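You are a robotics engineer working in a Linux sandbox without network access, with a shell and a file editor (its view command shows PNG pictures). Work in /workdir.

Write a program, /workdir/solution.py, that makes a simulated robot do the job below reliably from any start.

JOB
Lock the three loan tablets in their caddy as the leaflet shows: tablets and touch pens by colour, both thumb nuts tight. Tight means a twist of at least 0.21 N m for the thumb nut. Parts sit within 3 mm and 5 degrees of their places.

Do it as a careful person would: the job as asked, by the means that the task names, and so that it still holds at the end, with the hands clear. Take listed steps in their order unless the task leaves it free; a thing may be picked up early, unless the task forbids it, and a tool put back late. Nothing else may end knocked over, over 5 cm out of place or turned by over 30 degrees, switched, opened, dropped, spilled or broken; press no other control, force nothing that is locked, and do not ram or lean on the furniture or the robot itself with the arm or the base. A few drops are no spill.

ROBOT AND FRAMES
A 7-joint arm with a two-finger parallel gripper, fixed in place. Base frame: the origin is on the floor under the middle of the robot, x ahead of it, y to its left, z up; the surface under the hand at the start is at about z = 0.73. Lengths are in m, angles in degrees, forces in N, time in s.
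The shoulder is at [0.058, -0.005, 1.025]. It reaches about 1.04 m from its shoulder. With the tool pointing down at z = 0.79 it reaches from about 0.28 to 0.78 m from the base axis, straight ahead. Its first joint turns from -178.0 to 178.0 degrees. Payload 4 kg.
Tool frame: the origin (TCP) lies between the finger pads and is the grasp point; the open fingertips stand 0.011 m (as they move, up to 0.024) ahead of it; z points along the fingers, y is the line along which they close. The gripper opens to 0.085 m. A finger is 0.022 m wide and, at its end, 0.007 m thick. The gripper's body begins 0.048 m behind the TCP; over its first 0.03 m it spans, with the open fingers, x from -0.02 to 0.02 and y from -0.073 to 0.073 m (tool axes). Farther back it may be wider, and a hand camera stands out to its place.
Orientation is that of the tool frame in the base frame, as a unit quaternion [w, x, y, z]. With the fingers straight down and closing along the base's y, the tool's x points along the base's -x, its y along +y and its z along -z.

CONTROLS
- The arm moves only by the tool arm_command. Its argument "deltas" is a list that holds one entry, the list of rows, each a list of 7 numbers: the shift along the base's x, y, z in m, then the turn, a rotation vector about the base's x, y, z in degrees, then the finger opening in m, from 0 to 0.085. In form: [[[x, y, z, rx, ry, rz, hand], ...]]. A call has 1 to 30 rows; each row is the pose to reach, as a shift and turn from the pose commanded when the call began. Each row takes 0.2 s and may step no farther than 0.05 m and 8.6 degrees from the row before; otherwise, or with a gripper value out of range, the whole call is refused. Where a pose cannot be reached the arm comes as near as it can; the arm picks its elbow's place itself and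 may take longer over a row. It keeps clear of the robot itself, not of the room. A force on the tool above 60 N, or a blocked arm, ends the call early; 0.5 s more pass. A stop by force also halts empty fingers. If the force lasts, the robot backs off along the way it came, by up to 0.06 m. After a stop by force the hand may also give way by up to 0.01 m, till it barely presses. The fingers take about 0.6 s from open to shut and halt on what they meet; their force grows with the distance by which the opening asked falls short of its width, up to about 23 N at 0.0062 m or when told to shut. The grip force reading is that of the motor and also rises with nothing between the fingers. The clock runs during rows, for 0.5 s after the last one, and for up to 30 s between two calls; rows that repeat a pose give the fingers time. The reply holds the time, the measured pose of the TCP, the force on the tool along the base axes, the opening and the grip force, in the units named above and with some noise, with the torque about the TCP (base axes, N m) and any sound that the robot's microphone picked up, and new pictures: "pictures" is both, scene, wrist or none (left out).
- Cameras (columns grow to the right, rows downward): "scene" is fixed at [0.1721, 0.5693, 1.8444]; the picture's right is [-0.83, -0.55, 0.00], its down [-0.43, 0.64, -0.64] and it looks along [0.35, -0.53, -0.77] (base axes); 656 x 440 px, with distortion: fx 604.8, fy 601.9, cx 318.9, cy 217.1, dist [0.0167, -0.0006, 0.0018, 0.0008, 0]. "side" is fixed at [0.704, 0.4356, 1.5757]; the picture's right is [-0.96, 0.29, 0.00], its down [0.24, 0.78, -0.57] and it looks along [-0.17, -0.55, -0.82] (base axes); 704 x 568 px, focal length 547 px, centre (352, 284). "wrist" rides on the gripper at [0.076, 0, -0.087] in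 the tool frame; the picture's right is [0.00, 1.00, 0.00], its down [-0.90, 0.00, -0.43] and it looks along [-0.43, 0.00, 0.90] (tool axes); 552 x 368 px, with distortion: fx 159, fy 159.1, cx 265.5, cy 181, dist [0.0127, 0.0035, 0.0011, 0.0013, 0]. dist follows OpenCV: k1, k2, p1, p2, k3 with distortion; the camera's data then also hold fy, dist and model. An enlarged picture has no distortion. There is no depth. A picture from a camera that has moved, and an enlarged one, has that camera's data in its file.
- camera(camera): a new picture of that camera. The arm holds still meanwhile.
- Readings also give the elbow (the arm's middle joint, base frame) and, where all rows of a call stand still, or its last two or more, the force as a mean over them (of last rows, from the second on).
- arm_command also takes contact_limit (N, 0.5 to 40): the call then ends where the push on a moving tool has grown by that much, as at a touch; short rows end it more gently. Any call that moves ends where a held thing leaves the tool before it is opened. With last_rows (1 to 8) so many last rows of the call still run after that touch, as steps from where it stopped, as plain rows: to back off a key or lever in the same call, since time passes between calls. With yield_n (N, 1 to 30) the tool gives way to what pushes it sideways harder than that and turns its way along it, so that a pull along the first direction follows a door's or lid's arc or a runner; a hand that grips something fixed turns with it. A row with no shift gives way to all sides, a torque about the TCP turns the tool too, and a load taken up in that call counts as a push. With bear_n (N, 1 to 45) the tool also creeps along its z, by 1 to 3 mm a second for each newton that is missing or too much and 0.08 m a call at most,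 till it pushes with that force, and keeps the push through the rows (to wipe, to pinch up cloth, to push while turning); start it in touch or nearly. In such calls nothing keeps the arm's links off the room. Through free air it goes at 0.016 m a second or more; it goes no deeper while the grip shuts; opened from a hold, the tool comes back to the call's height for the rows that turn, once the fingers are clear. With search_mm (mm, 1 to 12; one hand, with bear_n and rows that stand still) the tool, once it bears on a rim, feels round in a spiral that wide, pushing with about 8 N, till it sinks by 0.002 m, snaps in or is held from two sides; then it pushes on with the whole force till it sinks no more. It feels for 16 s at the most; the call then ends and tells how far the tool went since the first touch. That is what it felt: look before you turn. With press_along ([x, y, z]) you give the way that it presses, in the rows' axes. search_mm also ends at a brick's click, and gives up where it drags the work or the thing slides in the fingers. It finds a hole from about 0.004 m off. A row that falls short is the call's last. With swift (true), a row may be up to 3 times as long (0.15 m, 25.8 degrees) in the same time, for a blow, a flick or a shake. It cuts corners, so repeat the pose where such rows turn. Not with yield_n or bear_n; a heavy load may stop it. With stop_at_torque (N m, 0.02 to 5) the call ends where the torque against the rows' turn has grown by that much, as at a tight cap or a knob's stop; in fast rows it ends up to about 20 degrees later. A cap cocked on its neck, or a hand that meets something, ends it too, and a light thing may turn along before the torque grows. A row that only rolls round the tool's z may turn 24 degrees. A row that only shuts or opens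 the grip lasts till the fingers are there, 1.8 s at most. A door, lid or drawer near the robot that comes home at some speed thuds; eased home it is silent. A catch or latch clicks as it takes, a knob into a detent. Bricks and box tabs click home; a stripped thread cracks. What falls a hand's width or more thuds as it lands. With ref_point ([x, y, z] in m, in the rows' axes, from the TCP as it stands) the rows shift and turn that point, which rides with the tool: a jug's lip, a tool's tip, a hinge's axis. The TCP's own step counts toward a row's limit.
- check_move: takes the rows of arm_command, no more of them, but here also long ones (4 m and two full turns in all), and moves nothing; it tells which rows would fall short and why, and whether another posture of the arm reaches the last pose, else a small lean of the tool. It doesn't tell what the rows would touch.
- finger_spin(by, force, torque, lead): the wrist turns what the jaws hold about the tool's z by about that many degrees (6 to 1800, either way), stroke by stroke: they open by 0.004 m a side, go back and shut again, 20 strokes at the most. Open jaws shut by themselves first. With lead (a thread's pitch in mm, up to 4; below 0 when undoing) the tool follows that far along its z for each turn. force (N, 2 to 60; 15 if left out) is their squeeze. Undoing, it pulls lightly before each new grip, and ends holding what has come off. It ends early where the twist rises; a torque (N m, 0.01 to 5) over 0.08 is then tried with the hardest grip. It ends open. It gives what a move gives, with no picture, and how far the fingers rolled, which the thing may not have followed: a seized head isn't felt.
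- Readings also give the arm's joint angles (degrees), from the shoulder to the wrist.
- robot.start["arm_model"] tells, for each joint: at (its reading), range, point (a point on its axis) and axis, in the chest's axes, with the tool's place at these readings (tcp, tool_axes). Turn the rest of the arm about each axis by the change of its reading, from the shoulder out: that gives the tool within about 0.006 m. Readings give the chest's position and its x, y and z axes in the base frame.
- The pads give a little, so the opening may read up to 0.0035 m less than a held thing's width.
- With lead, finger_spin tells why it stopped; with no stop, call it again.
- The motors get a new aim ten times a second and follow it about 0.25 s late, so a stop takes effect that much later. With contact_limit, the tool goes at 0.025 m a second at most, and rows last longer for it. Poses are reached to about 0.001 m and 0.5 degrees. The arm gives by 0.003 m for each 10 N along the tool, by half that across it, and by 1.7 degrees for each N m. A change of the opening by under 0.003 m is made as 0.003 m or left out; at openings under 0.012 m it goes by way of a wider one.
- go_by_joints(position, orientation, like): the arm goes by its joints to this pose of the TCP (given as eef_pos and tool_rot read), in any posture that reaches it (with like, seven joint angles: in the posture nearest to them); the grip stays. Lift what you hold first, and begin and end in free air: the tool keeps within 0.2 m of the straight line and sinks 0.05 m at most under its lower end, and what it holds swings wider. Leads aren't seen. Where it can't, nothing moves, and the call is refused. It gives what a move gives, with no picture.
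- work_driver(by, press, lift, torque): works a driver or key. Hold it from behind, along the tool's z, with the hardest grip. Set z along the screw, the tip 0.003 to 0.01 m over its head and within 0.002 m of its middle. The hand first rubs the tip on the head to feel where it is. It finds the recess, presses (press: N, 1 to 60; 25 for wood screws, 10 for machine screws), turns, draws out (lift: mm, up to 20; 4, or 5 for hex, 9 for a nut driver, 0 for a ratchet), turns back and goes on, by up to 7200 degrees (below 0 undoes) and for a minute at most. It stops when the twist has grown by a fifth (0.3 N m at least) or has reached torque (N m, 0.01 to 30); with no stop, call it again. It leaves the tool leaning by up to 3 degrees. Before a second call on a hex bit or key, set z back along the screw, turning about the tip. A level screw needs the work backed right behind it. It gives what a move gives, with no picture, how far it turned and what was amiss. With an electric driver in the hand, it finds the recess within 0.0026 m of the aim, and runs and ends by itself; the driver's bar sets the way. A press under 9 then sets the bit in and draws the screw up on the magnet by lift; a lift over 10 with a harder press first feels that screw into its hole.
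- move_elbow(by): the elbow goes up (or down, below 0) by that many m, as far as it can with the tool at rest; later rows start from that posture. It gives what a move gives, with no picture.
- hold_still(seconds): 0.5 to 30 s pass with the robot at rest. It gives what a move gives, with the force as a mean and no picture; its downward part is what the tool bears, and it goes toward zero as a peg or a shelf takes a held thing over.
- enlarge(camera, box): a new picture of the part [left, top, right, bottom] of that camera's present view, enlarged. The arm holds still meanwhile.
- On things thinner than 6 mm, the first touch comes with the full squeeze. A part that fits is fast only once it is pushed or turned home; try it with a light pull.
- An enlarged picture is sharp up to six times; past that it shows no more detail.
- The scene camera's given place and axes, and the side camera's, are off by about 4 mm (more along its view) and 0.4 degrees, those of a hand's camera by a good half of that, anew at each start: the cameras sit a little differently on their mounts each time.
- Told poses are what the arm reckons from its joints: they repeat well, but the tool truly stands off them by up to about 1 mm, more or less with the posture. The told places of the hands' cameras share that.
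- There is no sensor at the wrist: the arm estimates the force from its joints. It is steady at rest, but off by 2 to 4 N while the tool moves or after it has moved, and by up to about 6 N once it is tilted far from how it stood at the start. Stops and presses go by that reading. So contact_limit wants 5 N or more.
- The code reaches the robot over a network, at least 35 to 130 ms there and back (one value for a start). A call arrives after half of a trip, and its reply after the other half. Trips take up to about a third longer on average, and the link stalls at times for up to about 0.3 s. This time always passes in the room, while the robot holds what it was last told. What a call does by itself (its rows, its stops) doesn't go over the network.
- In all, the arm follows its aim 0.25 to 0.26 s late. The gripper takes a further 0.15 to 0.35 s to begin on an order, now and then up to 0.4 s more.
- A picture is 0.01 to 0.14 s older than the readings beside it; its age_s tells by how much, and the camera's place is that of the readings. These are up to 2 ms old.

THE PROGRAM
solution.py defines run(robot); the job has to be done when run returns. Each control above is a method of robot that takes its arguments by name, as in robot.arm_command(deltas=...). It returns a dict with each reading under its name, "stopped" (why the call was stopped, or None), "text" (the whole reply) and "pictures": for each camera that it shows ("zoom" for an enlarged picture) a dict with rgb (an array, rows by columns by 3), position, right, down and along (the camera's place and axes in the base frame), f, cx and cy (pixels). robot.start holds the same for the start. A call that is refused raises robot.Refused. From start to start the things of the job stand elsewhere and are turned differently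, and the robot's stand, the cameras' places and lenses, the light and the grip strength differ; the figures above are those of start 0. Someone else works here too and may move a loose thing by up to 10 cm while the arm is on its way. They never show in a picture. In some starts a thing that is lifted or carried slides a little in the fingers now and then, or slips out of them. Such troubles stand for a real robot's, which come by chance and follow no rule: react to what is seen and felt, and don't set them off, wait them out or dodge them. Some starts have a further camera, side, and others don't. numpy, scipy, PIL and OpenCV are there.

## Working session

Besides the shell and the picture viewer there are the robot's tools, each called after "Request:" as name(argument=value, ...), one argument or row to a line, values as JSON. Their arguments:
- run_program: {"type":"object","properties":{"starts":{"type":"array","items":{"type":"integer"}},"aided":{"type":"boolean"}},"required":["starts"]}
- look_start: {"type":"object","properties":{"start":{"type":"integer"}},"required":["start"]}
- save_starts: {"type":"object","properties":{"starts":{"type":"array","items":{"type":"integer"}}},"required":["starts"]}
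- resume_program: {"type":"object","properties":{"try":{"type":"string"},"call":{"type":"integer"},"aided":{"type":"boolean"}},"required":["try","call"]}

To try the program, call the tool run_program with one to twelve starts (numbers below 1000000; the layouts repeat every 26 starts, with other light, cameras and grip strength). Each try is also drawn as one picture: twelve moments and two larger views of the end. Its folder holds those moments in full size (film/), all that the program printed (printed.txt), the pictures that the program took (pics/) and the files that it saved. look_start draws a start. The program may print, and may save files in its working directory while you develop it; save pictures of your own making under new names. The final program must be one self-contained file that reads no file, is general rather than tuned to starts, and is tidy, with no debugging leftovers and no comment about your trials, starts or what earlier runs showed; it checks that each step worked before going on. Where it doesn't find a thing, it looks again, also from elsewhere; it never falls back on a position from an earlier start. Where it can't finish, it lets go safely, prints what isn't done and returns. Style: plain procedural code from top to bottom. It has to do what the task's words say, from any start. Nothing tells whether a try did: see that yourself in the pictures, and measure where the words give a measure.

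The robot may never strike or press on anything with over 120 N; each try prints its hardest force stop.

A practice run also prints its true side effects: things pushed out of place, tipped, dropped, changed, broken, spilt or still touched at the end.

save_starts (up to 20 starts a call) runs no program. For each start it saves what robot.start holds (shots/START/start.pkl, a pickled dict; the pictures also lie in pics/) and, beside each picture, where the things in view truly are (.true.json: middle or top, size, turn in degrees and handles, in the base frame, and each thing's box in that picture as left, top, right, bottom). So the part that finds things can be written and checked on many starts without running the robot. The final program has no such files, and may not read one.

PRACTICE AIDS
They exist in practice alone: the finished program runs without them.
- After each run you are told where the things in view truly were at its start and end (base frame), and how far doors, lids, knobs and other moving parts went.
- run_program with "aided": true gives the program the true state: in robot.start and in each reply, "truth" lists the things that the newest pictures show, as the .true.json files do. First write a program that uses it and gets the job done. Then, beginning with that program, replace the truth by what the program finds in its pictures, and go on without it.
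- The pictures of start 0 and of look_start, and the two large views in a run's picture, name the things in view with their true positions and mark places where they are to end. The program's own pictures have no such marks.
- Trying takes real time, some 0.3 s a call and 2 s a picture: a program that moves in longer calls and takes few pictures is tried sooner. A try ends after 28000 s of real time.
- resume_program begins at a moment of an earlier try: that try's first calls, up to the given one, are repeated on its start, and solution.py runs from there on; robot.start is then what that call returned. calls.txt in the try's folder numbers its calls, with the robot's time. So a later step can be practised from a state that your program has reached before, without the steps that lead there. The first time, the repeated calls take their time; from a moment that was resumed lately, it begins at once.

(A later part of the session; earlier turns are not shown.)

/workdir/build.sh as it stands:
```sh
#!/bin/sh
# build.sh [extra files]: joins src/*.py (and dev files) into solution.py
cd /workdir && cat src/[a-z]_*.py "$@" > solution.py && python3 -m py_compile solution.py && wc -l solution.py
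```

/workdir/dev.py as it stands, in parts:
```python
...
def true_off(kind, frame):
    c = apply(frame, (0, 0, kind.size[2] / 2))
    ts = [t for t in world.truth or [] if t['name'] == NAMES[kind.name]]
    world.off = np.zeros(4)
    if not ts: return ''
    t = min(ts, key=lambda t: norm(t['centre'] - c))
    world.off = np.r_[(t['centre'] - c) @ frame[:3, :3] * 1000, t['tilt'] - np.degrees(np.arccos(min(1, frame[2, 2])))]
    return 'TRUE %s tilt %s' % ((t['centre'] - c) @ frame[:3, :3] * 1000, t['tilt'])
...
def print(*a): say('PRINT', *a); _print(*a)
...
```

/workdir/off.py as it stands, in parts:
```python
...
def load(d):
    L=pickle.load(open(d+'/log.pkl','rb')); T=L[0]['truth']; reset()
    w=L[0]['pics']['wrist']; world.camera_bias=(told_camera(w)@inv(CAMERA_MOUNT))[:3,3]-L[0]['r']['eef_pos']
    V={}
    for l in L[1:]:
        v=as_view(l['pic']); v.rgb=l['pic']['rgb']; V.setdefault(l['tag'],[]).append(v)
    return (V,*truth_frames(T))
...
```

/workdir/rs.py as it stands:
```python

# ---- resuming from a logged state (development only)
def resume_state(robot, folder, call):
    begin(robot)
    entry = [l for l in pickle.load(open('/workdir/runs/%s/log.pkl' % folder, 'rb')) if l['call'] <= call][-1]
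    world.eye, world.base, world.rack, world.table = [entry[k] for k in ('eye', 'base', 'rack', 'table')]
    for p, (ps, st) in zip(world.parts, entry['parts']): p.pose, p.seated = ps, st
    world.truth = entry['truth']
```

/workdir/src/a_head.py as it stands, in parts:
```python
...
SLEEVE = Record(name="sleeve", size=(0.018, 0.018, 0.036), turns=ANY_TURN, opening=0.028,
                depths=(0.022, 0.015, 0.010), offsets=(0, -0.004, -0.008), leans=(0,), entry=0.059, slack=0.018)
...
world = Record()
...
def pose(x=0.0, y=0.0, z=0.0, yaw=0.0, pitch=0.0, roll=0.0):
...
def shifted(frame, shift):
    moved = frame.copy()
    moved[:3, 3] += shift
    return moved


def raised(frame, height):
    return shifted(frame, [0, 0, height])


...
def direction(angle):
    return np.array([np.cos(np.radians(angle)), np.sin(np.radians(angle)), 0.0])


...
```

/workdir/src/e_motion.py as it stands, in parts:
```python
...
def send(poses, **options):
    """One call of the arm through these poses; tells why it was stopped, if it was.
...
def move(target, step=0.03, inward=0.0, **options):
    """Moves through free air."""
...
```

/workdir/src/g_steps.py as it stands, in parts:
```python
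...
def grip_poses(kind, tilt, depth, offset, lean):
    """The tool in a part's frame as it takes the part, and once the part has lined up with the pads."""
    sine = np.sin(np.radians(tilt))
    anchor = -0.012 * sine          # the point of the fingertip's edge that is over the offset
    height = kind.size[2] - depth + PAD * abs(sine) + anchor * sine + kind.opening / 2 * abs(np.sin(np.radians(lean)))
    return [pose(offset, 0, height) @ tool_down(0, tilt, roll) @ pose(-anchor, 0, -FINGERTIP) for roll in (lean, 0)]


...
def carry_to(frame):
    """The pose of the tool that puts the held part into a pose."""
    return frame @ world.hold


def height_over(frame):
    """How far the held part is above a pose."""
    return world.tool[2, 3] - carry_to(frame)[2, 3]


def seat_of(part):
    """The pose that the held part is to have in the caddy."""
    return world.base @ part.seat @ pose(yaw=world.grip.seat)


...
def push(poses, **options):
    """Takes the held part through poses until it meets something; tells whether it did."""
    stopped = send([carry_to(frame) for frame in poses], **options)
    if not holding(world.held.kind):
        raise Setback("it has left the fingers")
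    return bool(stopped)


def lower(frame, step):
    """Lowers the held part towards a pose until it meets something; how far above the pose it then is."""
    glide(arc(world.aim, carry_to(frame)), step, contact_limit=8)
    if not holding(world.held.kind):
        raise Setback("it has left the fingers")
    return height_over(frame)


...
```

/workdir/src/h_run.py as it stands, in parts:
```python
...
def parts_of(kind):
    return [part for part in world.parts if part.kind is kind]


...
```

```bash
cd /workdir; grep -n "INSTALL sleeve" runs/033_start32/dev.txt; awk '/INSTALL sleeve/{c++} c>=1' runs/033_start32/dev.txt | cut -c1-170 | head -90
```

```text
214: 781.3 INSTALL sleeve None [  0. -88.] call 325
 781.3 INSTALL sleeve None [  0. -88.] call 325
 781.3    v0 spot sleeve [(0.6, [584, -293]), (0.34, [451, 393]), (0.31, [535, 333]), (0.29, [493, -319])]
 786.0    v72 sleeve [-6.1  1.7  0.   0. ] 0.04 TRUE [-201.3  482.2   -0. ] tilt 0
 786.0    v72 sleeve [-2.   6.2  0.   0. ] 0.15 TRUE [153.6 499.7  -0. ] tilt 0
 786.0    v72 sleeve [-0.9  1.2  0.   0. ] 0.15 TRUE [-211.5  477.7   -0. ] tilt 0
 786.0    v72 sleeve [-2.8 -0.6  0.   0. ] 0.11 TRUE [-204.6  477.4   -0. ] tilt 0
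 786.0    v72 sleeve [0.5 1.4 0.  0. ] 0.11 TRUE [-203.   477.6   -0. ] tilt 0
 786.0    v72 sleeve [0.7 1.3 0.  0. ] 0.04 TRUE [-201.1  482.5   -0. ] tilt 0
 786.0    v72 sleeve [0. 0. 0. 0.] 0.00 TRUE [-202.5  488.8   -0. ] tilt 0
 786.0    v72 sleeve [4.8 1.8 0.  0. ] 0.00 TRUE [-212.2  489.1   -0. ] tilt 0
 786.0    v72 sleeve [0. 0. 0. 0.] 0.00 TRUE [-212.4  488.8   -0. ] tilt 0
 786.0    v72 spot sleeve [(0.34, [564, -323]), (0.16, [525, -354]), (0.36, [608, -376]), (0.0, [468, -326])]
 792.5    v73 spot sleeve [(0.78, [739, 211]), (0.34, [416, 397]), (0.29, [493, -320]), (0.28, [534, -367])]
 800.2    v74 sleeve [2.4 0.5 0.  0. ] 0.78 TRUE [ 0.6 -0.4 -0. ] tilt 0
 800.2    v73 spot lock bar [(0.95, [652, 28])]
 804.1    v75 lock bar [-0.9 -0.1  0.   0.1] 0.93 TRUE [-1.   0.2 -0. ] tilt 0
 804.1    v73 spot thumb nut [(1.0, [417, 104]), (1.0, [466, -10]), (0.33, [716, -272]), (0.31, [643, -325])]
 808.7    v76 thumb nut [-0.4  0.1  0.   0. ] 1.00 TRUE [ 0.9  0.1 -0. ] tilt 0
 808.7    v73 spot thumb nut [(1.0, [466, -10]), (0.33, [716, -272]), (0.31, [643, -325]), (0.27, [710, -328])]
 811.7    v77 thumb nut [-0.3 -0.3  0.   0. ] 1.00 TRUE [ 0.4 -0.1 -0. ] tilt 0
 811.7    v73 spot sleeve [(0.34, [416, 397]), (0.29, [493, -320]), (0.28, [534, -367]), (0.26, [585, -355])]
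 811.7    v0 spot sleeve [(0.6, [584, -293]), (0.34, [451, 393]), (0.31, [535, 333]), (0.29, [493, -319])]
 820.6    v78 sleeve [ 2.3 -2.3  0.   0. ] 0.02 TRUE [-209.7  486.2   -0. ] tilt 0
 820.6    v78 sleeve [0.  0.8 0.  0. ] 0.06 TRUE [151.5 505.1  -0. ] tilt 0
 820.6    v78 sleeve [-0.5  1.5  0.   0. ] 0.15 TRUE [-211.9  477.5   -0. ] tilt 0
 820.6    v78 sleeve [ 1.4 -0.6  0.   0. ] 0.11 TRUE [-208.9  477.5   -0. ] tilt 0
 820.6    v78 sleeve [0.4 1.3 0.  0. ] 0.11 TRUE [-202.9  477.6   -0. ] tilt 0
 820.6    v78 sleeve [1.6 1.  0.  0. ] 0.06 TRUE [-202.   482.9   -0. ] tilt 0
 820.6    v78 sleeve [-3.3  4.9  0.   0. ] 0.00 TRUE [-199.2  484.    -0. ] tilt 0
 820.6    v78 sleeve [-3.8  0.4  0.   0. ] 0.02 TRUE [-203.6  490.4   -0. ] tilt 0
 820.6    v78 sleeve [ 0.8 -2.   0.   0. ] 0.00 TRUE [-213.1  490.8   -0. ] tilt 0
 820.6    v78 spot sleeve [(0.32, [565, -318]), (0.29, [569, -374]), (0.24, [519, -353]), (0.0, [609, -377])]
 826.9    v79 spot sleeve [(0.34, [492, -319]), (0.31, [515, -340]), (0.31, [614, 333]), (0.28, [555, -296])]
 833.2    v80 spot sleeve [(0.77, [376, 191]), (0.37, [481, 620]), (0.34, [392, 375]), (0.34, [483, 697])]
 839.1    v81 sleeve [-0.7 -0.9  0.   0. ] 0.96 TRUE [ 1.  -0.5 -0. ] tilt 0
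 839.1   grip (0, 0.022, 0, 0) 30 330 ease 4.0 cpu 0.0
 844.6    v82 sleeve [ 0.1 -0.3  0.   0. ] 0.98 TRUE [ 0.8 -0.2 -0. ] tilt 0
 851.4   taken gap 0.0181 hold [0.2 0.  0.4] F 36.6 call 351
 868.4    v83 base [ 0.6 -1.3 -0.3 -0.6] 0.77
 868.4    held TRUE [ 0.1 -0.4 -0.3] tilt 0 q [-13.8, 41.9, 26.9, 64.8, -18.1, 77.2, 6.5]
 873.4    lowered, left 0.3 [ 0.  -0.2] F [-0.4, 0.5, -0.4] call 359
 880.1    wiggled, left -0.6 True [-0.3, 1.6, -1.6]
 882.5    #361 arm_command ["stopped in row 9: the force on the tool changed by as much as was asked; the commanded pose now lies on the row's line, as far along as the t
 882.5    lowered, left 48.1 [-0.4  0.5] F [-1.4, 1.2, -0.2] call 361
 889.0    wiggled, left 6.0 True [-1.8, 3.8, 8.3]
 891.3    #363 arm_command ["stopped in row 8: the force on the tool changed by as much as was asked; the commanded pose now lies on the row's line, as far along as the t
 891.3    lowered, left 48.1 [-0.2  0.5] F [-0.5, 1.4, -1.1] call 363
 897.9    wiggled, left 6.0 True [-2.1, 3.3, 8.8]
 899.9    #365 arm_command ["stopped in row 7: the force on the tool changed by as much as was asked; the commanded pose now lies on the row's line, as far along as the t
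 899.9    lowered, left 48.1 [0.  0.5] F [-2.0, 2.3, 0.2] call 365
 906.3    lowered, left 0.3 [ 0.2 -1.1] F [-1.1, -0.3, 0.0] call 367
 912.9    wiggled, left -1.0 True [-2.2, 2.4, 0.6]
 915.2    #369 arm_command ["stopped in row 9: the force on the tool changed by as much as was asked; the commanded pose now lies on the row's line, as far along as the t
 915.2    lowered, left 48.0 [-1.4  0.4] F [-2.2, 2.0, 1.6] call 369
 920.8    #370 arm_command ["stopped in row 25: the force on the tool changed by as much as was asked; the commanded pose now lies on the row's line, as far along as the 
 920.8    wiggled, left 6.0 False [-2.6, 1.0, 0.9]
 927.4    lowered, left -0.2 [-0.   0.1] F [-1.8, 0.3, -0.1] call 372
 934.0    wiggled, left 0.5 True [3.5, -1.0, -0.5]
 936.4    #374 arm_command ["stopped in row 9: the force on the tool changed by as much as was asked; the commanded pose now lies on the row's line, as far along as the t
 936.4    lowered, left 48.0 [1.4 0.6] F [0.4, -0.8, 0.7] call 374
 943.0    wiggled, left 6.0 True [2.8, -0.5, 7.5]
 945.0    #376 arm_command ["stopped in row 7: the force on the tool changed by as much as was asked; the commanded pose now lies on the row's line, as far along as the t
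 945.0    lowered, left 48.0 [ 0.8 -0. ] F [2.5, -0.5, 1.2] call 376
 951.6    wiggled, left 6.0 True [2.3, -1.0, 7.9]
 953.6    #378 arm_command ["stopped in row 7: the force on the tool changed by as much as was asked; the commanded pose now lies on the row's line, as far along as the t
 953.6    lowered, left 48.1 [ 0.4 -0. ] F [2.4, -1.0, -0.2] call 378
 953.6 PRINT sleeve: it does not go in
 960.4   PUT BACK
 964.9       SLID #383 sleeve ['put_back', 'travel', 'move'] z 958 TRUE [0.5 0.3 2.4] tilt 0 [-0.5, 0.1, 0.2] 0.0166
 982.3    lowered, left -0.5 [-0.1 -0.4] F [-1.0, -0.1, -0.1] call 387
 996.0    v84 sleeve [0.4 0.5 0.  0. ] 0.98 TRUE [ 0.4 -0.6 -0. ] tilt 0
 996.0   grip (0, 0.022, 0, 0) 30 330 ease 4.0 cpu 0.1
1001.5    v85 sleeve [-0.2 -0.4  0.   0. ] 0.96 TRUE [ 0.6 -0.3 -0. ] tilt 0
1008.4   taken gap 0.0163 hold [-0.   0.  -0.1] F 36.7 call 400
1025.5    v86 base [-1.1 -0.  -0.3 -0.3] 0.78
1025.5    held TRUE [-0.1 -0.  -0.3] tilt 0 q [-17.8, 41.0, 18.6, 64.8, -12.4, 75.9, 2.9]
1030.5    lowered, left -0.5 [0.2 0. ] F [-0.4, 0.1, 0.5] call 408
1037.0    wiggled, left 0.7 True [0.8, 1.1, -1.2]
1039.3    #410 arm_command ["stopped in row 8: the force on the tool changed by as much as was asked; the commanded pose now lies on the row's line, as far along as the t
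1039.3    lowered, left 48.2 [-0.2  0.3] F [0.5, 0.4, 0.4] call 410
1045.9    wiggled, left 6.0 True [-1.9, 2.3, 9.1]
1048.0    #412 arm_command ["stopped in row 7: the force on the tool changed by as much as was asked; the commanded pose now lies on the row's line, as far along as the t
1048.0    lowered, left 48.2 [-0.4  0.2] F [-1.0, 1.2, 0.6] call 412
1054.6    wiggled, left 6.0 True [-2.1, 4.7, 8.9]
1056.6    #414 arm_command ["stopped in row 7: the force on the tool changed by as much as was asked; the commanded pose now lies on the row's line, as far along as the t
1056.6    lowered, left 48.2 [0.2 0.3] F [-0.6, 2.6, -0.1] call 414
1059.8       SLID #415 sleeve ['insert_peg', 'work_down', 'move'] z 952 TRUE [ 0.8 -0.2  2.2] tilt 1 [-0.4, 0.5, -0.3] 0.0163
1063.2    lowered, left 0.1 [ 0.5 -0.3] F [-1.0, -0.3, 0.0] call 416
1069.8    wiggled, left 0.1 True [-2.8, 3.5, 1.0]
1072.3    #418 arm_command ["stopped in row 10: the force on the tool changed by as much as was asked; the commanded pose now lies on the row's line, as far along as the 
```

```bash
cd /workdir; cat > x.py <<'EOF'
def _run(robot):
    resume_state(robot, '033_start32', 361)
    part = parts_of(SLEEVE)[0]
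    taking, hold = grip_poses(SLEEVE, 0, 0.022, 0, 0)
    world.grip = Record(seat=330, start=30, hold=hold, taking=taking, choice=(0, 0.022, 0, 0))
    entry = [l for l in pickle.load(open('/workdir/runs/033_start32/log.pkl', 'rb')) if l['call'] <= 361][-1]
    world.hold, world.held, world.opening = entry['hold'], part, 0.0
    seat = seat_of(part)
    def rosette(start, depth, size, per):
        phases = np.arange(1, 31) * np.pi / 3
        return not push([raised(start @ pose(*(size * np.sin(phase) * direction(np.degrees(phase) * per))[:2]), -depth * min(1, phase / 12))
                         for phase in phases], contact_limit=12)
    def spiral(start, depth, size):
        phases = np.arange(1, 31) * np.pi / 3
        return not push([raised(start @ pose(*(size * np.sin(phase / 10) * direction(np.degrees(phase)))[:2]), -depth * min(1, phase / 12))
                         for phase in phases], contact_limit=12)
    def feel(start):
        send([world.aim] * 3, search_mm=2, bear_n=6, press_along=[0, 0, -1]); world.aim = world.tool
    methods = dict(ros=lambda s: rosette(s, 0.003, 0.002, 0.2), ros25=lambda s: rosette(s, 0.003, 0.0027, 0.2), spi=lambda s: spiral(s, 0.003, 0.002), feel=feel)
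    for dx, dy in ((0, 0), (0.001, 0), (-0.001, 0.001), (0, -0.002), (0.002, -0.002)):
        for name, method in methods.items():
            frame = shifted(seat, [dx, dy, 0])
            move(carry_to(raised(frame, 0.054)), 0.004)
            left = lower(raised(frame, 0.040), 0.002) + 0.040
            count = 0
            while left > 0.043 and count < 3:
                count += 1
                method(raised(frame, left))
                if height_over(frame) > 0.040: lower(raised(frame, 0.040), 0.002)
                left = height_over(frame)
            b = [t for t in world.reply['truth'] if t['name'] == 'caddy base']
            print('RESULT', dx, dy, name, count, round(left * 1000, 1), true_off(SLEEVE, world.tool @ inv(world.hold)), [(t['centre'], t['yaw']) for t in b])
EOF
sh build.sh dev.py rs.py x.py
```

```text
1521 solution.py
```

Request:
resume_program(
  try="033_start32",
  call=361,
  aided=true,
)

```text
start 32: the program ran to its end; ended at 1149 s after 75 calls; force stops 0; side effects: caddy sleeve1 is still touched; picture: runs/034_start32/film.png
truly, at the start (base frame, m): caddy base middle [0.565, -0.172, 0.815], turned -92.0 degrees; loan tablet middle [0.605, 0.133, 0.803], turned -90.0 degrees; loan tablet middle [0.605, 0.165, 0.803], turned -90.0 degrees; loan tablet middle [0.605, 0.198, 0.803], turned -90.0 degrees; divider middle [0.605, 0.23, 0.776], turned -90.0 degrees; divider middle [0.605, 0.257, 0.776], turned -90.0 degrees; divider middle [0.605, 0.284, 0.776], turned -90.0 degrees; divider middle [0.605, 0.311, 0.776], turned -90.0 degrees; touch pen middle [0.63, 0.37, 0.789], turned -90.0 degrees; touch pen middle [0.67, 0.37, 0.789], turned -90.0 degrees; touch pen middle [0.71, 0.37, 0.789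], turned -90.0 degrees; lock bar middle [0.654, 0.028, 0.736], turned -20.0 degrees; spacer sleeve middle [0.743, 0.212, 0.748], turned 162.0 degrees; spacer sleeve middle [0.377, 0.19, 0.748], turned -103.0 degrees; thumb nut middle [0.418, 0.105, 0.737], turned -11.0 degrees; thumb nut middle [0.467, -0.011, 0.737], turned -33.0 degrees
truly, at the end (base frame, m): caddy base middle [0.565, -0.173, 0.815], turned -92.0 degrees; loan tablet middle [0.579, -0.174, 0.805], turned -91.0 degrees; loan tablet middle [0.578, -0.214, 0.805], turned -92.0 degrees; loan tablet middle [0.579, -0.133, 0.805], turned -92.0 degrees; divider middle [0.58, -0.153, 0.778], turned -92.0 degrees; divider middle [0.579, -0.194, 0.778], turned -92.0 degrees; divider middle [0.58, -0.114, 0.778], turned -92.0 degrees; divider middle [0.577, -0.233, 0.778], turned -92.0 degrees; touch pen middle [0.45, -0.21, 0.791], turned -122.0 degrees; touch pen middle [0.452, -0.13, 0.791], turned -136.0 degrees; touch pen middle [0.45, -0.171, 0.791], turned -123.0 degrees; lock bar middle [0.654, 0.028, 0.736], turned -20.0 degrees; spacer sleeve middle [0.743, 0.212, 0.748], turned 162.0 degrees; spacer sleeve middle [0.577, -0.262, 0.906], turned -145.0 degrees; thumb nut middle [0.418, 0.105, 0.737], turned -11.0 degrees; thumb nut middle [0.467, -0.011, 0.737], turned -33.0 degrees
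RESULT 0 0 ros 0 40.7 TRUE [ 0.2 -0.3  0.3] tilt 0 [([0.565, -0.172, 0.815], -92.0)]
RESULT 0 0 ros25 0 40.2 TRUE [-0.2  0.1 -0.2] tilt 0 [([0.565, -0.172, 0.815], -92.0)]
RESULT 0 0 spi 1 39.7 TRUE [-0.1  0.3  0.3] tilt 0 [([0.565, -0.172, 0.815], -92.0)]
RESULT 0 0 feel 0 40.4 TRUE [ 0.9 -0.2 -0.4] tilt 0 [([0.565, -0.172, 0.815], -92.0)]
RESULT 0.001 0 ros 1 40.5 TRUE [ 0.8 -0.3  0.5] tilt 0 [([0.565, -0.172, 0.815], -92.0)]
RESULT 0.001 0 ros25 3 48.0 TRUE [ 0.8 -0.3 -0. ] tilt 0 [([0.566, -0.173, 0.815], -92.0)]
RESULT 0.001 0 spi 3 47.9 TRUE [ 0.9 -0.1  0.1] tilt 0 [([0.566, -0.173, 0.815], -92.0)]
RESULT 0.001 0 feel 2 0.0 TRUE [ 0.3  0.2 -0. ] tilt 1 [([0.566, -0.173, 0.815], -92.0)]
RESULT -0.001 0.001 ros 3 48.2 TRUE [ 0.6 -0.1 -0.2] tilt 0 [([0.564, -0.172, 0.815], -92.0)]
RESULT -0.001 0.001 ros25 3 48.0 TRUE [ 0.5 -0.4 -0. ] tilt 0 [([0.564, -0.172, 0.815], -92.0)]
RESULT -0.001 0.001 spi 3 48.0 TRUE [ 0.3  0.5 -0. ] tilt 0 [([0.564, -0.172, 0.815], -92.0)]
RESULT -0.001 0.001 feel 1 -2.5 TRUE [0.5 0.  2.5] tilt 0 [([0.564, -0.172, 0.815], -92.0)]
RESULT 0 -0.002 ros 3 45.4 TRUE [0.  0.5 2.6] tilt 1 [([0.565, -0.173, 0.815], -92.0)]
Traceback (most recent call last):
  File "solution.py", line 1479, in run
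    try: _run(Spy(robot))
         ~~~~^^^^^^^^^^^^
  File "solution.py", line 1512, in _run
    move(carry_to(raised(frame, 0.054)), 0.004)
    ~~~~^^^^^^^^^^^^^^^^^^^^^^^^^^^^^^^^^^^^^^^
  File "solution.py", line 632, in move
    raise Setback("the arm fell short of its pose")
<run_path>.Setback: the arm fell short of its pose
```

```bash
cd /workdir; cut -c1-420 runs/034_start32/dev.txt | tail -42
```

```text
1040.0 PRINT RESULT -0.001 0.001 ros 3 48.2 TRUE [ 0.6 -0.1 -0.2] tilt 0 [([0.564, -0.172, 0.815], -92.0)]
1044.0    #47 arm_command ["stopped in row 9: the force on the tool changed by as much as was asked; the commanded pose now lies on the row's line, as far along as the tool got"]
1044.0    lowered, left 8.0 [-0.3 -0.4] F [0.9, -1.6, 0.9] call 47
1052.5    #49 arm_command ["stopped in row 6: the force on the tool changed by as much as was asked; the commanded pose now lies on the row's line, as far along as the tool got"]
1052.5    lowered, left 8.0 [-0.2 -0.2] F [-0.5, -2.1, 1.0] call 49
1060.9    #51 arm_command ["stopped in row 6: the force on the tool changed by as much as was asked; the commanded pose now lies on the row's line, as far along as the tool got"]
1060.9    lowered, left 8.0 [-0.2 -0.2] F [-0.9, -3.2, 0.3] call 51
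1069.4    #53 arm_command ["stopped in row 6: the force on the tool changed by as much as was asked; the commanded pose now lies on the row's line, as far along as the tool got"]
1069.4    lowered, left 8.0 [-0.1 -0.2] F [-1.1, -3.2, 0.8] call 53
1069.4 PRINT RESULT -0.001 0.001 ros25 3 48.0 TRUE [ 0.5 -0.4 -0. ] tilt 0 [([0.564, -0.172, 0.815], -92.0)]
1074.7    #56 arm_command ["stopped in row 10: the force on the tool changed by as much as was asked; the commanded pose now lies on the row's line, as far along as the tool got"]
1074.7    lowered, left 7.9 [-0.3 -0.3] F [-1.7, -2.3, -0.1] call 56
1083.4    #58 arm_command ["stopped in row 7: the force on the tool changed by as much as was asked; the commanded pose now lies on the row's line, as far along as the tool got"]
1083.4    lowered, left 7.9 [-0.  -0.2] F [-1.7, -2.5, -0.3] call 58
1091.8    #60 arm_command ["stopped in row 6: the force on the tool changed by as much as was asked; the commanded pose now lies on the row's line, as far along as the tool got"]
1091.8    lowered, left 8.0 [ 0.1 -0.4] F [-1.4, -0.1, -0.1] call 60
1100.4    #62 arm_command ["stopped in row 7: the force on the tool changed by as much as was asked; the commanded pose now lies on the row's line, as far along as the tool got"]
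1100.4    lowered, left 8.0 [ 0.8 -0.6] F [-2.4, 1.7, 0.8] call 62
1100.4 PRINT RESULT -0.001 0.001 spi 3 48.0 TRUE [ 0.3  0.5 -0. ] tilt 0 [([0.564, -0.172, 0.815], -92.0)]
1104.7    #64 arm_command ["stopped in row 10: the force on the tool changed by as much as was asked; the commanded pose now lies on the row's line, as far along as the tool got"]
1104.7    lowered, left 7.9 [ 0.7 -0.5] F [-0.5, 0.2, 1.3] call 64
1112.1       SLID #65 sleeve ['run', '_run', 'feel'] z 875 TRUE [0.5 0.  2.5] tilt 0 [-0.8, -0.9, 1.3] 0.0166
1112.1    #65 arm_command ['mean force: [-1.01, 0.01, 2.58]', 'the tool went since the first touch: [-0.0007, 0.0007, -0.0505]', 'stopped in row 3: it sank and bears again, or is held from two sides; the commanded pose is now the measured one']
1112.1 PRINT RESULT -0.001 0.001 feel 1 -2.5 TRUE [0.5 0.  2.5] tilt 0 [([0.564, -0.172, 0.815], -92.0)]
1120.5    #67 arm_command ["stopped in row 11: the force on the tool changed by as much as was asked; the commanded pose now lies on the row's line, as far along as the tool got"]
1120.5    lowered, left 5.6 [-1.4  0.7] F [-3.2, 2.5, 0.0] call 67
1128.9    lowered, left 5.4 [0.7 0.5] F [-5.5, 5.9, 9.9] call 69
1137.3    lowered, left 5.4 [0.6 0.3] F [-5.7, 6.0, 15.1] call 71
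1145.7    lowered, left 5.4 [0.7 0.3] F [-6.2, 7.4, 20.1] call 73
1145.7 PRINT RESULT 0 -0.002 ros 3 45.4 TRUE [0.  0.5 2.6] tilt 1 [([0.565, -0.173, 0.815], -92.0)]
1149.1 PRINT Traceback (most recent call last):
  File "solution.py", line 1479, in run
    try: _run(Spy(robot))
         ~~~~^^^^^^^^^^^^
  File "solution.py", line 1512, in _run
    move(carry_to(raised(frame, 0.054)), 0.004)
    ~~~~^^^^^^^^^^^^^^^^^^^^^^^^^^^^^^^^^^^^^^^
  File "solution.py", line 632, in move
    raise Setback("the arm fell short of its pose")
<run_path>.Setback: the arm fell short of its pose

1149.1 END
```

```bash
cd /workdir; grep -n "first touch" runs/034_start32/dev.txt | cut -c1-420; grep -h "first touch" runs/0*/printed.txt runs/0*/dev.txt 2>/dev/null | sed 's/.*stopped/stopped/' | cut -c1-150 | sort | uniq -c | sort -rn | head; grep -c "lowered, left 4[78]\." runs/0{29,33}_start*/dev.txt; grep -B3 -A8 "lowered, left 1[12]\.[0-9] " runs/0{29,33}_start*/dev.txt | grep -v "v[0-9]* " | cut -c1-140 | head -50
```

```text
35: 997.4    #35 arm_command ['mean force: [-2.35, -2.27, 5.4]', 'the tool went since the first touch: [-0.0005, 0.0001, 0.0]', 'stopped in row 3: it sank and bears again, or is held from two sides; the commanded pose is now the measured one']
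38:1006.4    #37 arm_command ['mean force: [-0.11, 0.03, 2.48]', 'the tool went since the first touch: [-0.0003, -0.0011, -0.0481]', 'stopped in row 3: it sank and bears again, or is held from two sides; the commanded pose is now the measured one']
70:1112.1    #65 arm_command ['mean force: [-1.01, 0.01, 2.58]', 'the tool went since the first touch: [-0.0007, 0.0007, -0.0505]', 'stopped in row 3: it sank and bears again, or is held from two sides; the commanded pose is now the measured one']
      5 stopped in row 3: it sank and bears again, or is held from two sides; the commanded pose is now the measured one']
      1  136.2    #39 arm_command ['ft_force: [-6.1, -0.4, 8.6]', 'mean force: [-1.17, -1.41, 7.75]', 'the tool went since the first touch: [0.0005, 0.0005, -
      1  128.6    #38 arm_command ['ft_force: [-5.6, 3.6, 5.4]', 'mean force: [-1.23, 1.58, 6.46]', 'the tool went since the first touch: [0.0005, -0.0015, -0
      1  117.9    #37 arm_command ['ft_force: [-2.1, -0.3, 10.4]', 'mean force: [0.19, 0.06, 8.24]', 'the tool went since the first touch: [-0.0002, 0.0008, -
      1  110.1    #36 arm_command ['ft_force: [-0.7, 2.5, 6.1]', 'mean force: [-0.9, 1.61, 6.33]', 'the tool went since the first touch: [-0.0012, -0.0009, -0
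      1    MSG None ['mean force: [-1.0, 1.09, 8.41]', 'the tool went since the first touch: [0.0018, 0.0013, -0.0007]']
runs/029_start1/dev.txt:1
runs/029_start10/dev.txt:1
runs/029_start15/dev.txt:2
runs/029_start18/dev.txt:0
runs/029_start20/dev.txt:1
runs/029_start22/dev.txt:2
runs/029_start23/dev.txt:0
runs/029_start7/dev.txt:1
runs/033_start28/dev.txt:2
runs/033_start30/dev.txt:2
runs/033_start32/dev.txt:30
runs/033_start34/dev.txt:2
runs/033_start35/dev.txt:1
runs/033_start37/dev.txt:2
runs/033_start38/dev.txt:2
runs/033_start39/dev.txt:0
runs/033_start40/dev.txt:0
runs/033_start42/dev.txt:13
runs/033_start43/dev.txt:3
runs/033_start45/dev.txt:3
runs/029_start10/dev.txt- 308.5    lowered, left 0.3 [ 0.5 -0. ] F [0.2, -1.0, 0.3] call 115
runs/029_start10/dev.txt- 315.1    wiggled, left -0.2 True [-0.8, 0.4, 0.0]
runs/029_start10/dev.txt- 322.0    #118 arm_command ["stopped in row 7: the force on the tool changed by as much as was asked; the commanded
runs/029_start10/dev.txt: 322.0    lowered, left 11.5 [-0.   0.3] F [-1.2, 0.2, 1.6] call 118
runs/029_start10/dev.txt- 322.0   slot_in True left 11.5
runs/029_start10/dev.txt- 330.9    #121 arm_command ["stopped in row 15: the force on the tool changed by as much as was asked; the commande
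runs/029_start10/dev.txt- 330.9    lowered, left 10.6 [-0.   0.4] F [0.5, 0.3, 1.9] call 121
runs/029_start10/dev.txt- 332.5       SLID #122 divider ['insert_plate', 'square_up', 'set_fingers'] z 852 TRUE [  2.2  -2.  -11.6] tilt 3 [
runs/029_start10/dev.txt- 334.9       SLID #123 divider ['insert_plate', 'square_up', 'move'] z 840 TRUE [ 2.9 -2.   1.4] tilt 3 [0.6, 0.2, 
runs/029_start10/dev.txt- 336.9       SLID #124 divider ['square_up', 'close_on', 'set_fingers'] z 840 TRUE [ 2.4  0.2 -1. ] tilt 0 [0.5, 0.
runs/029_start10/dev.txt- 339.2   SQUARED [-0.1  0.  -0.6] TRUE [ 2.3  0.1 -0.7] tilt 0
--
runs/029_start10/dev.txt- 982.9    lowered, left 0.8 [0.6 0.2] F [1.0, 0.4, -1.0] call 405
runs/029_start10/dev.txt- 989.4    wiggled, left 0.1 True [0.0, -0.6, -1.6]
runs/029_start10/dev.txt- 991.8    #407 arm_command ["stopped in row 9: the force on the tool changed by as much as was asked; the commanded
runs/029_start10/dev.txt: 991.8    lowered, left 12.2 [-0.  -0.1] F [0.0, 0.8, 1.2] call 407
runs/029_start10/dev.txt- 998.4    wiggled, left 0.4 True [0.1, -0.8, 1.6]
runs/029_start10/dev.txt-1000.2    lowered, left 0.4 [0.2 0.1] F [-1.9, -0.7, 1.7] call 409
runs/029_start10/dev.txt-1000.2    before release TRUE [ 0.6 -0.3 -0.5] tilt 0
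runs/029_start10/dev.txt-1004.9    after release TRUE [ 0.6 -0.3 -0.5] tilt 0
runs/029_start10/dev.txt-1009.9 INSTALL thumb nut None [  0. -88.] call 415
--
runs/033_start34/dev.txt- 916.1    lowered, left 0.5 [-0.5  0.5] F [0.7, -0.2, -1.0] call 364
runs/033_start34/dev.txt- 922.9    wiggled, left 0.9 True [2.4, 0.9, -1.0]
runs/033_start34/dev.txt- 925.3    #366 arm_command ["stopped in row 9: the force on the tool changed by as much as was asked; the commanded
runs/033_start34/dev.txt: 925.3    lowered, left 11.0 [-0.7 -0. ] F [0.9, 1.6, 0.2] call 366
runs/033_start34/dev.txt- 932.0    wiggled, left 6.0 True [-2.0, 3.6, 8.9]
runs/033_start34/dev.txt- 933.9    #368 arm_command ["stopped in row 6: the force on the tool changed by as much as was asked; the commanded
runs/033_start34/dev.txt: 933.9    lowered, left 11.0 [-0.4  0.6] F [0.1, 1.0, 0.1] call 368
runs/033_start34/dev.txt- 940.5       SLID #369 lock bar ['work_down', 'wiggle_down', 'push'] z 908 TRUE [ 1.4 -0.3  2. ] tilt 3 [3.5, 0.0, 
runs/033_start34/dev.txt- 940.5    wiggled, left 1.0 True [3.5, 0.0, 1.7]
runs/033_start34/dev.txt- 942.3    #370 arm_command ["stopped in row 5: the force on the tool changed by as much as was asked; the commanded
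runs/033_start34/dev.txt- 942.3    lowered, left 5.1 [-1.2 -0.1] F [2.0, 0.2, 0.5] call 370
runs/033_start34/dev.txt- 942.3    before release TRUE [-0.1  0.6  6. ] tilt 4
runs/033_start34/dev.txt- 947.0    after release TRUE [-0.1  0.6  6. ] tilt 4
--
runs/033_start35/dev.txt- 886.7    lowered, left -0.2 [0.1 0.4] F [-1.5, -0.8, -0.6] call 376
runs/033_start35/dev.txt- 893.3    wiggled, left 0.5 True [-0.5, -0.7, -1.1]
runs/033_start35/dev.txt- 895.5    #378 arm_command ["stopped in row 8: the force on the tool changed by as much as was asked; the commanded
runs/033_start35/dev.txt: 895.5    lowered, left 12.1 [-0.1 -0.4] F [-0.6, -0.7, -2.2] call 378
runs/033_start35/dev.txt- 902.1    wiggled, left 0.6 True [-0.9, -1.2, -3.2]
runs/033_start35/dev.txt- 903.9    lowered, left 0.3 [0.1 0. ] F [-1.2, -2.4, -2.1] call 380
runs/033_start35/dev.txt- 903.9    before release TRUE [-0.6  0.7 -0.8] tilt 0
runs/033_start35/dev.txt- 908.6    after release TRUE [-0.6  0.7 -0.8] tilt 0
runs/033_start35/dev.txt- 913.6 INSTALL thumb nut None [  0. -88.] call 386
--
runs/033_start37/dev.txt- 906.2    lowered, left 0.5 [-0.2 -0.3] F [0.6, -0.8, 1.4] call 372
runs/033_start37/dev.txt- 912.8    wiggled, left -0.8 True [0.8, 0.6, 0.2]
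runs/033_start37/dev.txt- 915.0    #374 arm_command ["stopped in row 8: the force on the tool changed by as much as was asked; the commanded
runs/033_start37/dev.txt: 915.0    lowered, left 12.2 [0.2 0.2] F [-0.5, 0.1, 2.2] call 374
```

```bash
cd /workdir; awk '/INSTALL lock bar/{c++} c>=1' runs/033_start34/dev.txt | grep -v "turned to\|back to" | cut -c1-170 | head -70
```

```text
 883.3 INSTALL lock bar None [0. 0.] call 349
 886.0    v79 lock bar [ 0.4 -0.3  0.   0. ] 0.88 TRUE [-0.1  0.6 -0. ] tilt 0
 886.0   grip (0, 0.0095, 0, 0) 180 180 ease 3.8 cpu 0.0
 892.1    v80 lock bar [-0.9  0.1  0.   0. ] 0.79 TRUE [ 0.8  0.5 -0. ] tilt 0
 898.2   taken gap 0.0241 hold [0.7 0.  0.4] F 22.0 call 357
 911.4    v81 base [-0.6 -0.5  0.1  0. ] 1.00
 911.4    held TRUE [ 0.7 -0.2  0.5] tilt 0 q [-9.4, 52.1, 29.0, 46.7, -22.6, 85.2, -55.8]
 912.9       SLID #363 lock bar ['insert_peg', 'work_down', 'move'] z 940 TRUE [0.7 0.1 1.8] tilt 0 [0.8, 0.2, -0.4] 0.0241
 916.1    lowered, left 0.5 [-0.5  0.5] F [0.7, -0.2, -1.0] call 364
 922.9    wiggled, left 0.9 True [2.4, 0.9, -1.0]
 925.3    #366 arm_command ["stopped in row 9: the force on the tool changed by as much as was asked; the commanded pose now lies on the row's line, as far along as the t
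 925.3    lowered, left 11.0 [-0.7 -0. ] F [0.9, 1.6, 0.2] call 366
 932.0    wiggled, left 6.0 True [-2.0, 3.6, 8.9]
 933.9    #368 arm_command ["stopped in row 6: the force on the tool changed by as much as was asked; the commanded pose now lies on the row's line, as far along as the t
 933.9    lowered, left 11.0 [-0.4  0.6] F [0.1, 1.0, 0.1] call 368
 940.5       SLID #369 lock bar ['work_down', 'wiggle_down', 'push'] z 908 TRUE [ 1.4 -0.3  2. ] tilt 3 [3.5, 0.0, 1.7] 0.0241
 940.5    wiggled, left 1.0 True [3.5, 0.0, 1.7]
 942.3    #370 arm_command ["stopped in row 5: the force on the tool changed by as much as was asked; the commanded pose now lies on the row's line, as far along as the t
 942.3    lowered, left 5.1 [-1.2 -0.1] F [2.0, 0.2, 0.5] call 370
 942.3    before release TRUE [-0.1  0.6  6. ] tilt 4
 947.0    after release TRUE [-0.1  0.6  6. ] tilt 4
 952.1    v82 base [ 0.7  0.7 -0.3 -0. ] 0.94
 952.1    v83 lock bar [-0.1  0.1  0.   0.1] 0.69 TRUE [-0.6  1.2  6. ] tilt 4
 952.1    v83 lock bar [ 0.3 -0.2  0.  -0.6] 0.14 TRUE [-0.7  8.4  6. ] tilt 4
 952.1    v83 lock bar [ 5.2  2.4  0.  -2.9] 0.17 TRUE [-10.7   3.6   6. ] tilt 4
 952.1    v83 lock bar [3.5 0.6 0.  0.1] 0.63 TRUE [-11.2   1.1   6. ] tilt 4
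 952.1    v83 lock bar [-0.8 -4.5  0.   0.1] 0.63 TRUE [-5.2  1.1  6. ] tilt 4
 952.1    v83 lock bar [-0.7 -1.6  0.  -0.3] 0.19 TRUE [-0.6 -4.1  6. ] tilt 4
 952.1    v83 lock bar [-3.8 -5.2  0.   0.1] 0.67 TRUE [7.6 1.2 6. ] tilt 4
 952.1    v83 lock bar [-1.4 -0.6  0.   0.2] 0.70 TRUE [7.7 1.3 6. ] tilt 4
 952.1    v83 lock bar [-3.1  4.5  0.   0.2] 0.68 TRUE [7.6 1.3 6. ] tilt 4
 952.1 INSTALL thumb nut None [  0. -88.] call 376
 957.9    v84 thumb nut [0.1 0.2 0.  0. ] 1.00 TRUE [-0.2 -0.3 -0. ] tilt 0
 957.9   grip (0, 0.0115, 0, 0) 60 0 ease 3.9 cpu 0.1
 965.6    v85 thumb nut [ 0.4 -0.1  0.   0. ] 1.00 TRUE [-0.5 -0.2 -0. ] tilt 0
 971.6   taken gap 0.03 hold [-0.3  0.  -0.1] F 22.4 call 384
 985.2    v86 base [-0.2 -0.2 -0.  -0. ] 0.97
 985.2    held TRUE [-0.7 -0.4  0.1] tilt 1 q [-24.7, 59.8, 8.0, 27.2, -7.1, 93.1, 32.6]
 990.1    lowered, left 0.3 [ 0.7 -0.1] F [0.3, -0.2, -1.0] call 391
 996.8    wiggled, left -0.4 True [0.7, 0.1, -2.0]
 998.0    lowered, left -0.1 [0.1 0.4] F [0.7, -0.3, -1.0] call 393
 998.0   stroke [80, -80]
1180.2    #441 arm_command ['stopped in row 13: the torque grew by the amount asked; the commanded pose is now the measured one']
1308.5   SLIP False
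1338.5   SLIP True
1347.3    before release TRUE [-0.4 -0.9 -0. ] tilt 0
1352.1    after release TRUE [-0.4 -0.9 -0. ] tilt 0
1356.7    v87 base [ 0.4 -0.3 -0.1  0. ] 0.96
1356.7    v88 thumb nut [ 0.2 -0.2  0.   0. ] 1.00 TRUE [-1.1 -0.4 -0. ] tilt 0
1356.7 INSTALL thumb nut None [ 0. 88.] call 500
1362.8    v89 thumb nut [-0.2  0.   0.   0. ] 1.00 TRUE [ 0.6 -0.4 -0. ] tilt 0
1362.8   grip (0, 0.0115, 0, 0) 45 15 ease 3.9 cpu 0.2
1369.8    v90 thumb nut [0.1 0.3 0.  0. ] 1.00 TRUE [ 0.5 -0.7 -0. ] tilt 0
1376.0   taken gap 0.03 hold [0.4 0.  0.3] F 21.6 call 508
1387.8    v91 base [0.2 0.7 0.  0. ] 0.90
1387.8    held TRUE [ 0.8 -0.2  0.2] tilt 1 q [-13.0, 46.3, -2.4, 55.4, 1.6, 78.5, 30.2]
1392.8    lowered, left 0.3 [-0.5  0. ] F [0.9, -0.4, 0.0] call 515
1399.4    wiggled, left 0.1 True [-4.3, -0.1, -0.4]
1400.7    lowered, left 0.4 [-0.5 -0.2] F [-4.3, -0.2, -0.3] call 517
1400.7   stroke [95, -65]
1570.9    #560 arm_command ['stopped in row 11: the torque grew by the amount asked; the commanded pose is now the measured one']
1728.0   SLIP False
1732.4    #607 arm_command ['stopped in row 13: the torque grew by the amount asked; the commanded pose is now the measured one']
1775.2   SLIP True
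1782.6    before release TRUE [-0.3 -0.9 -0. ] tilt 0
1787.2    after release TRUE [-0.3 -0.9 -0. ] tilt 0
1791.0    v92 base [ 0.6 -0.2 -0.1 -0.2] 0.94
1791.0    v93 thumb nut [ 0.1 -0.2  0.   0. ] 1.00 TRUE [-1.3 -0.5 -0. ] tilt 0
1791.0 INSTALL touch pen pink [-128.   40.] call 630
1793.6    v94 base [-0.4  0.1  0.3  0. ] 0.92
```

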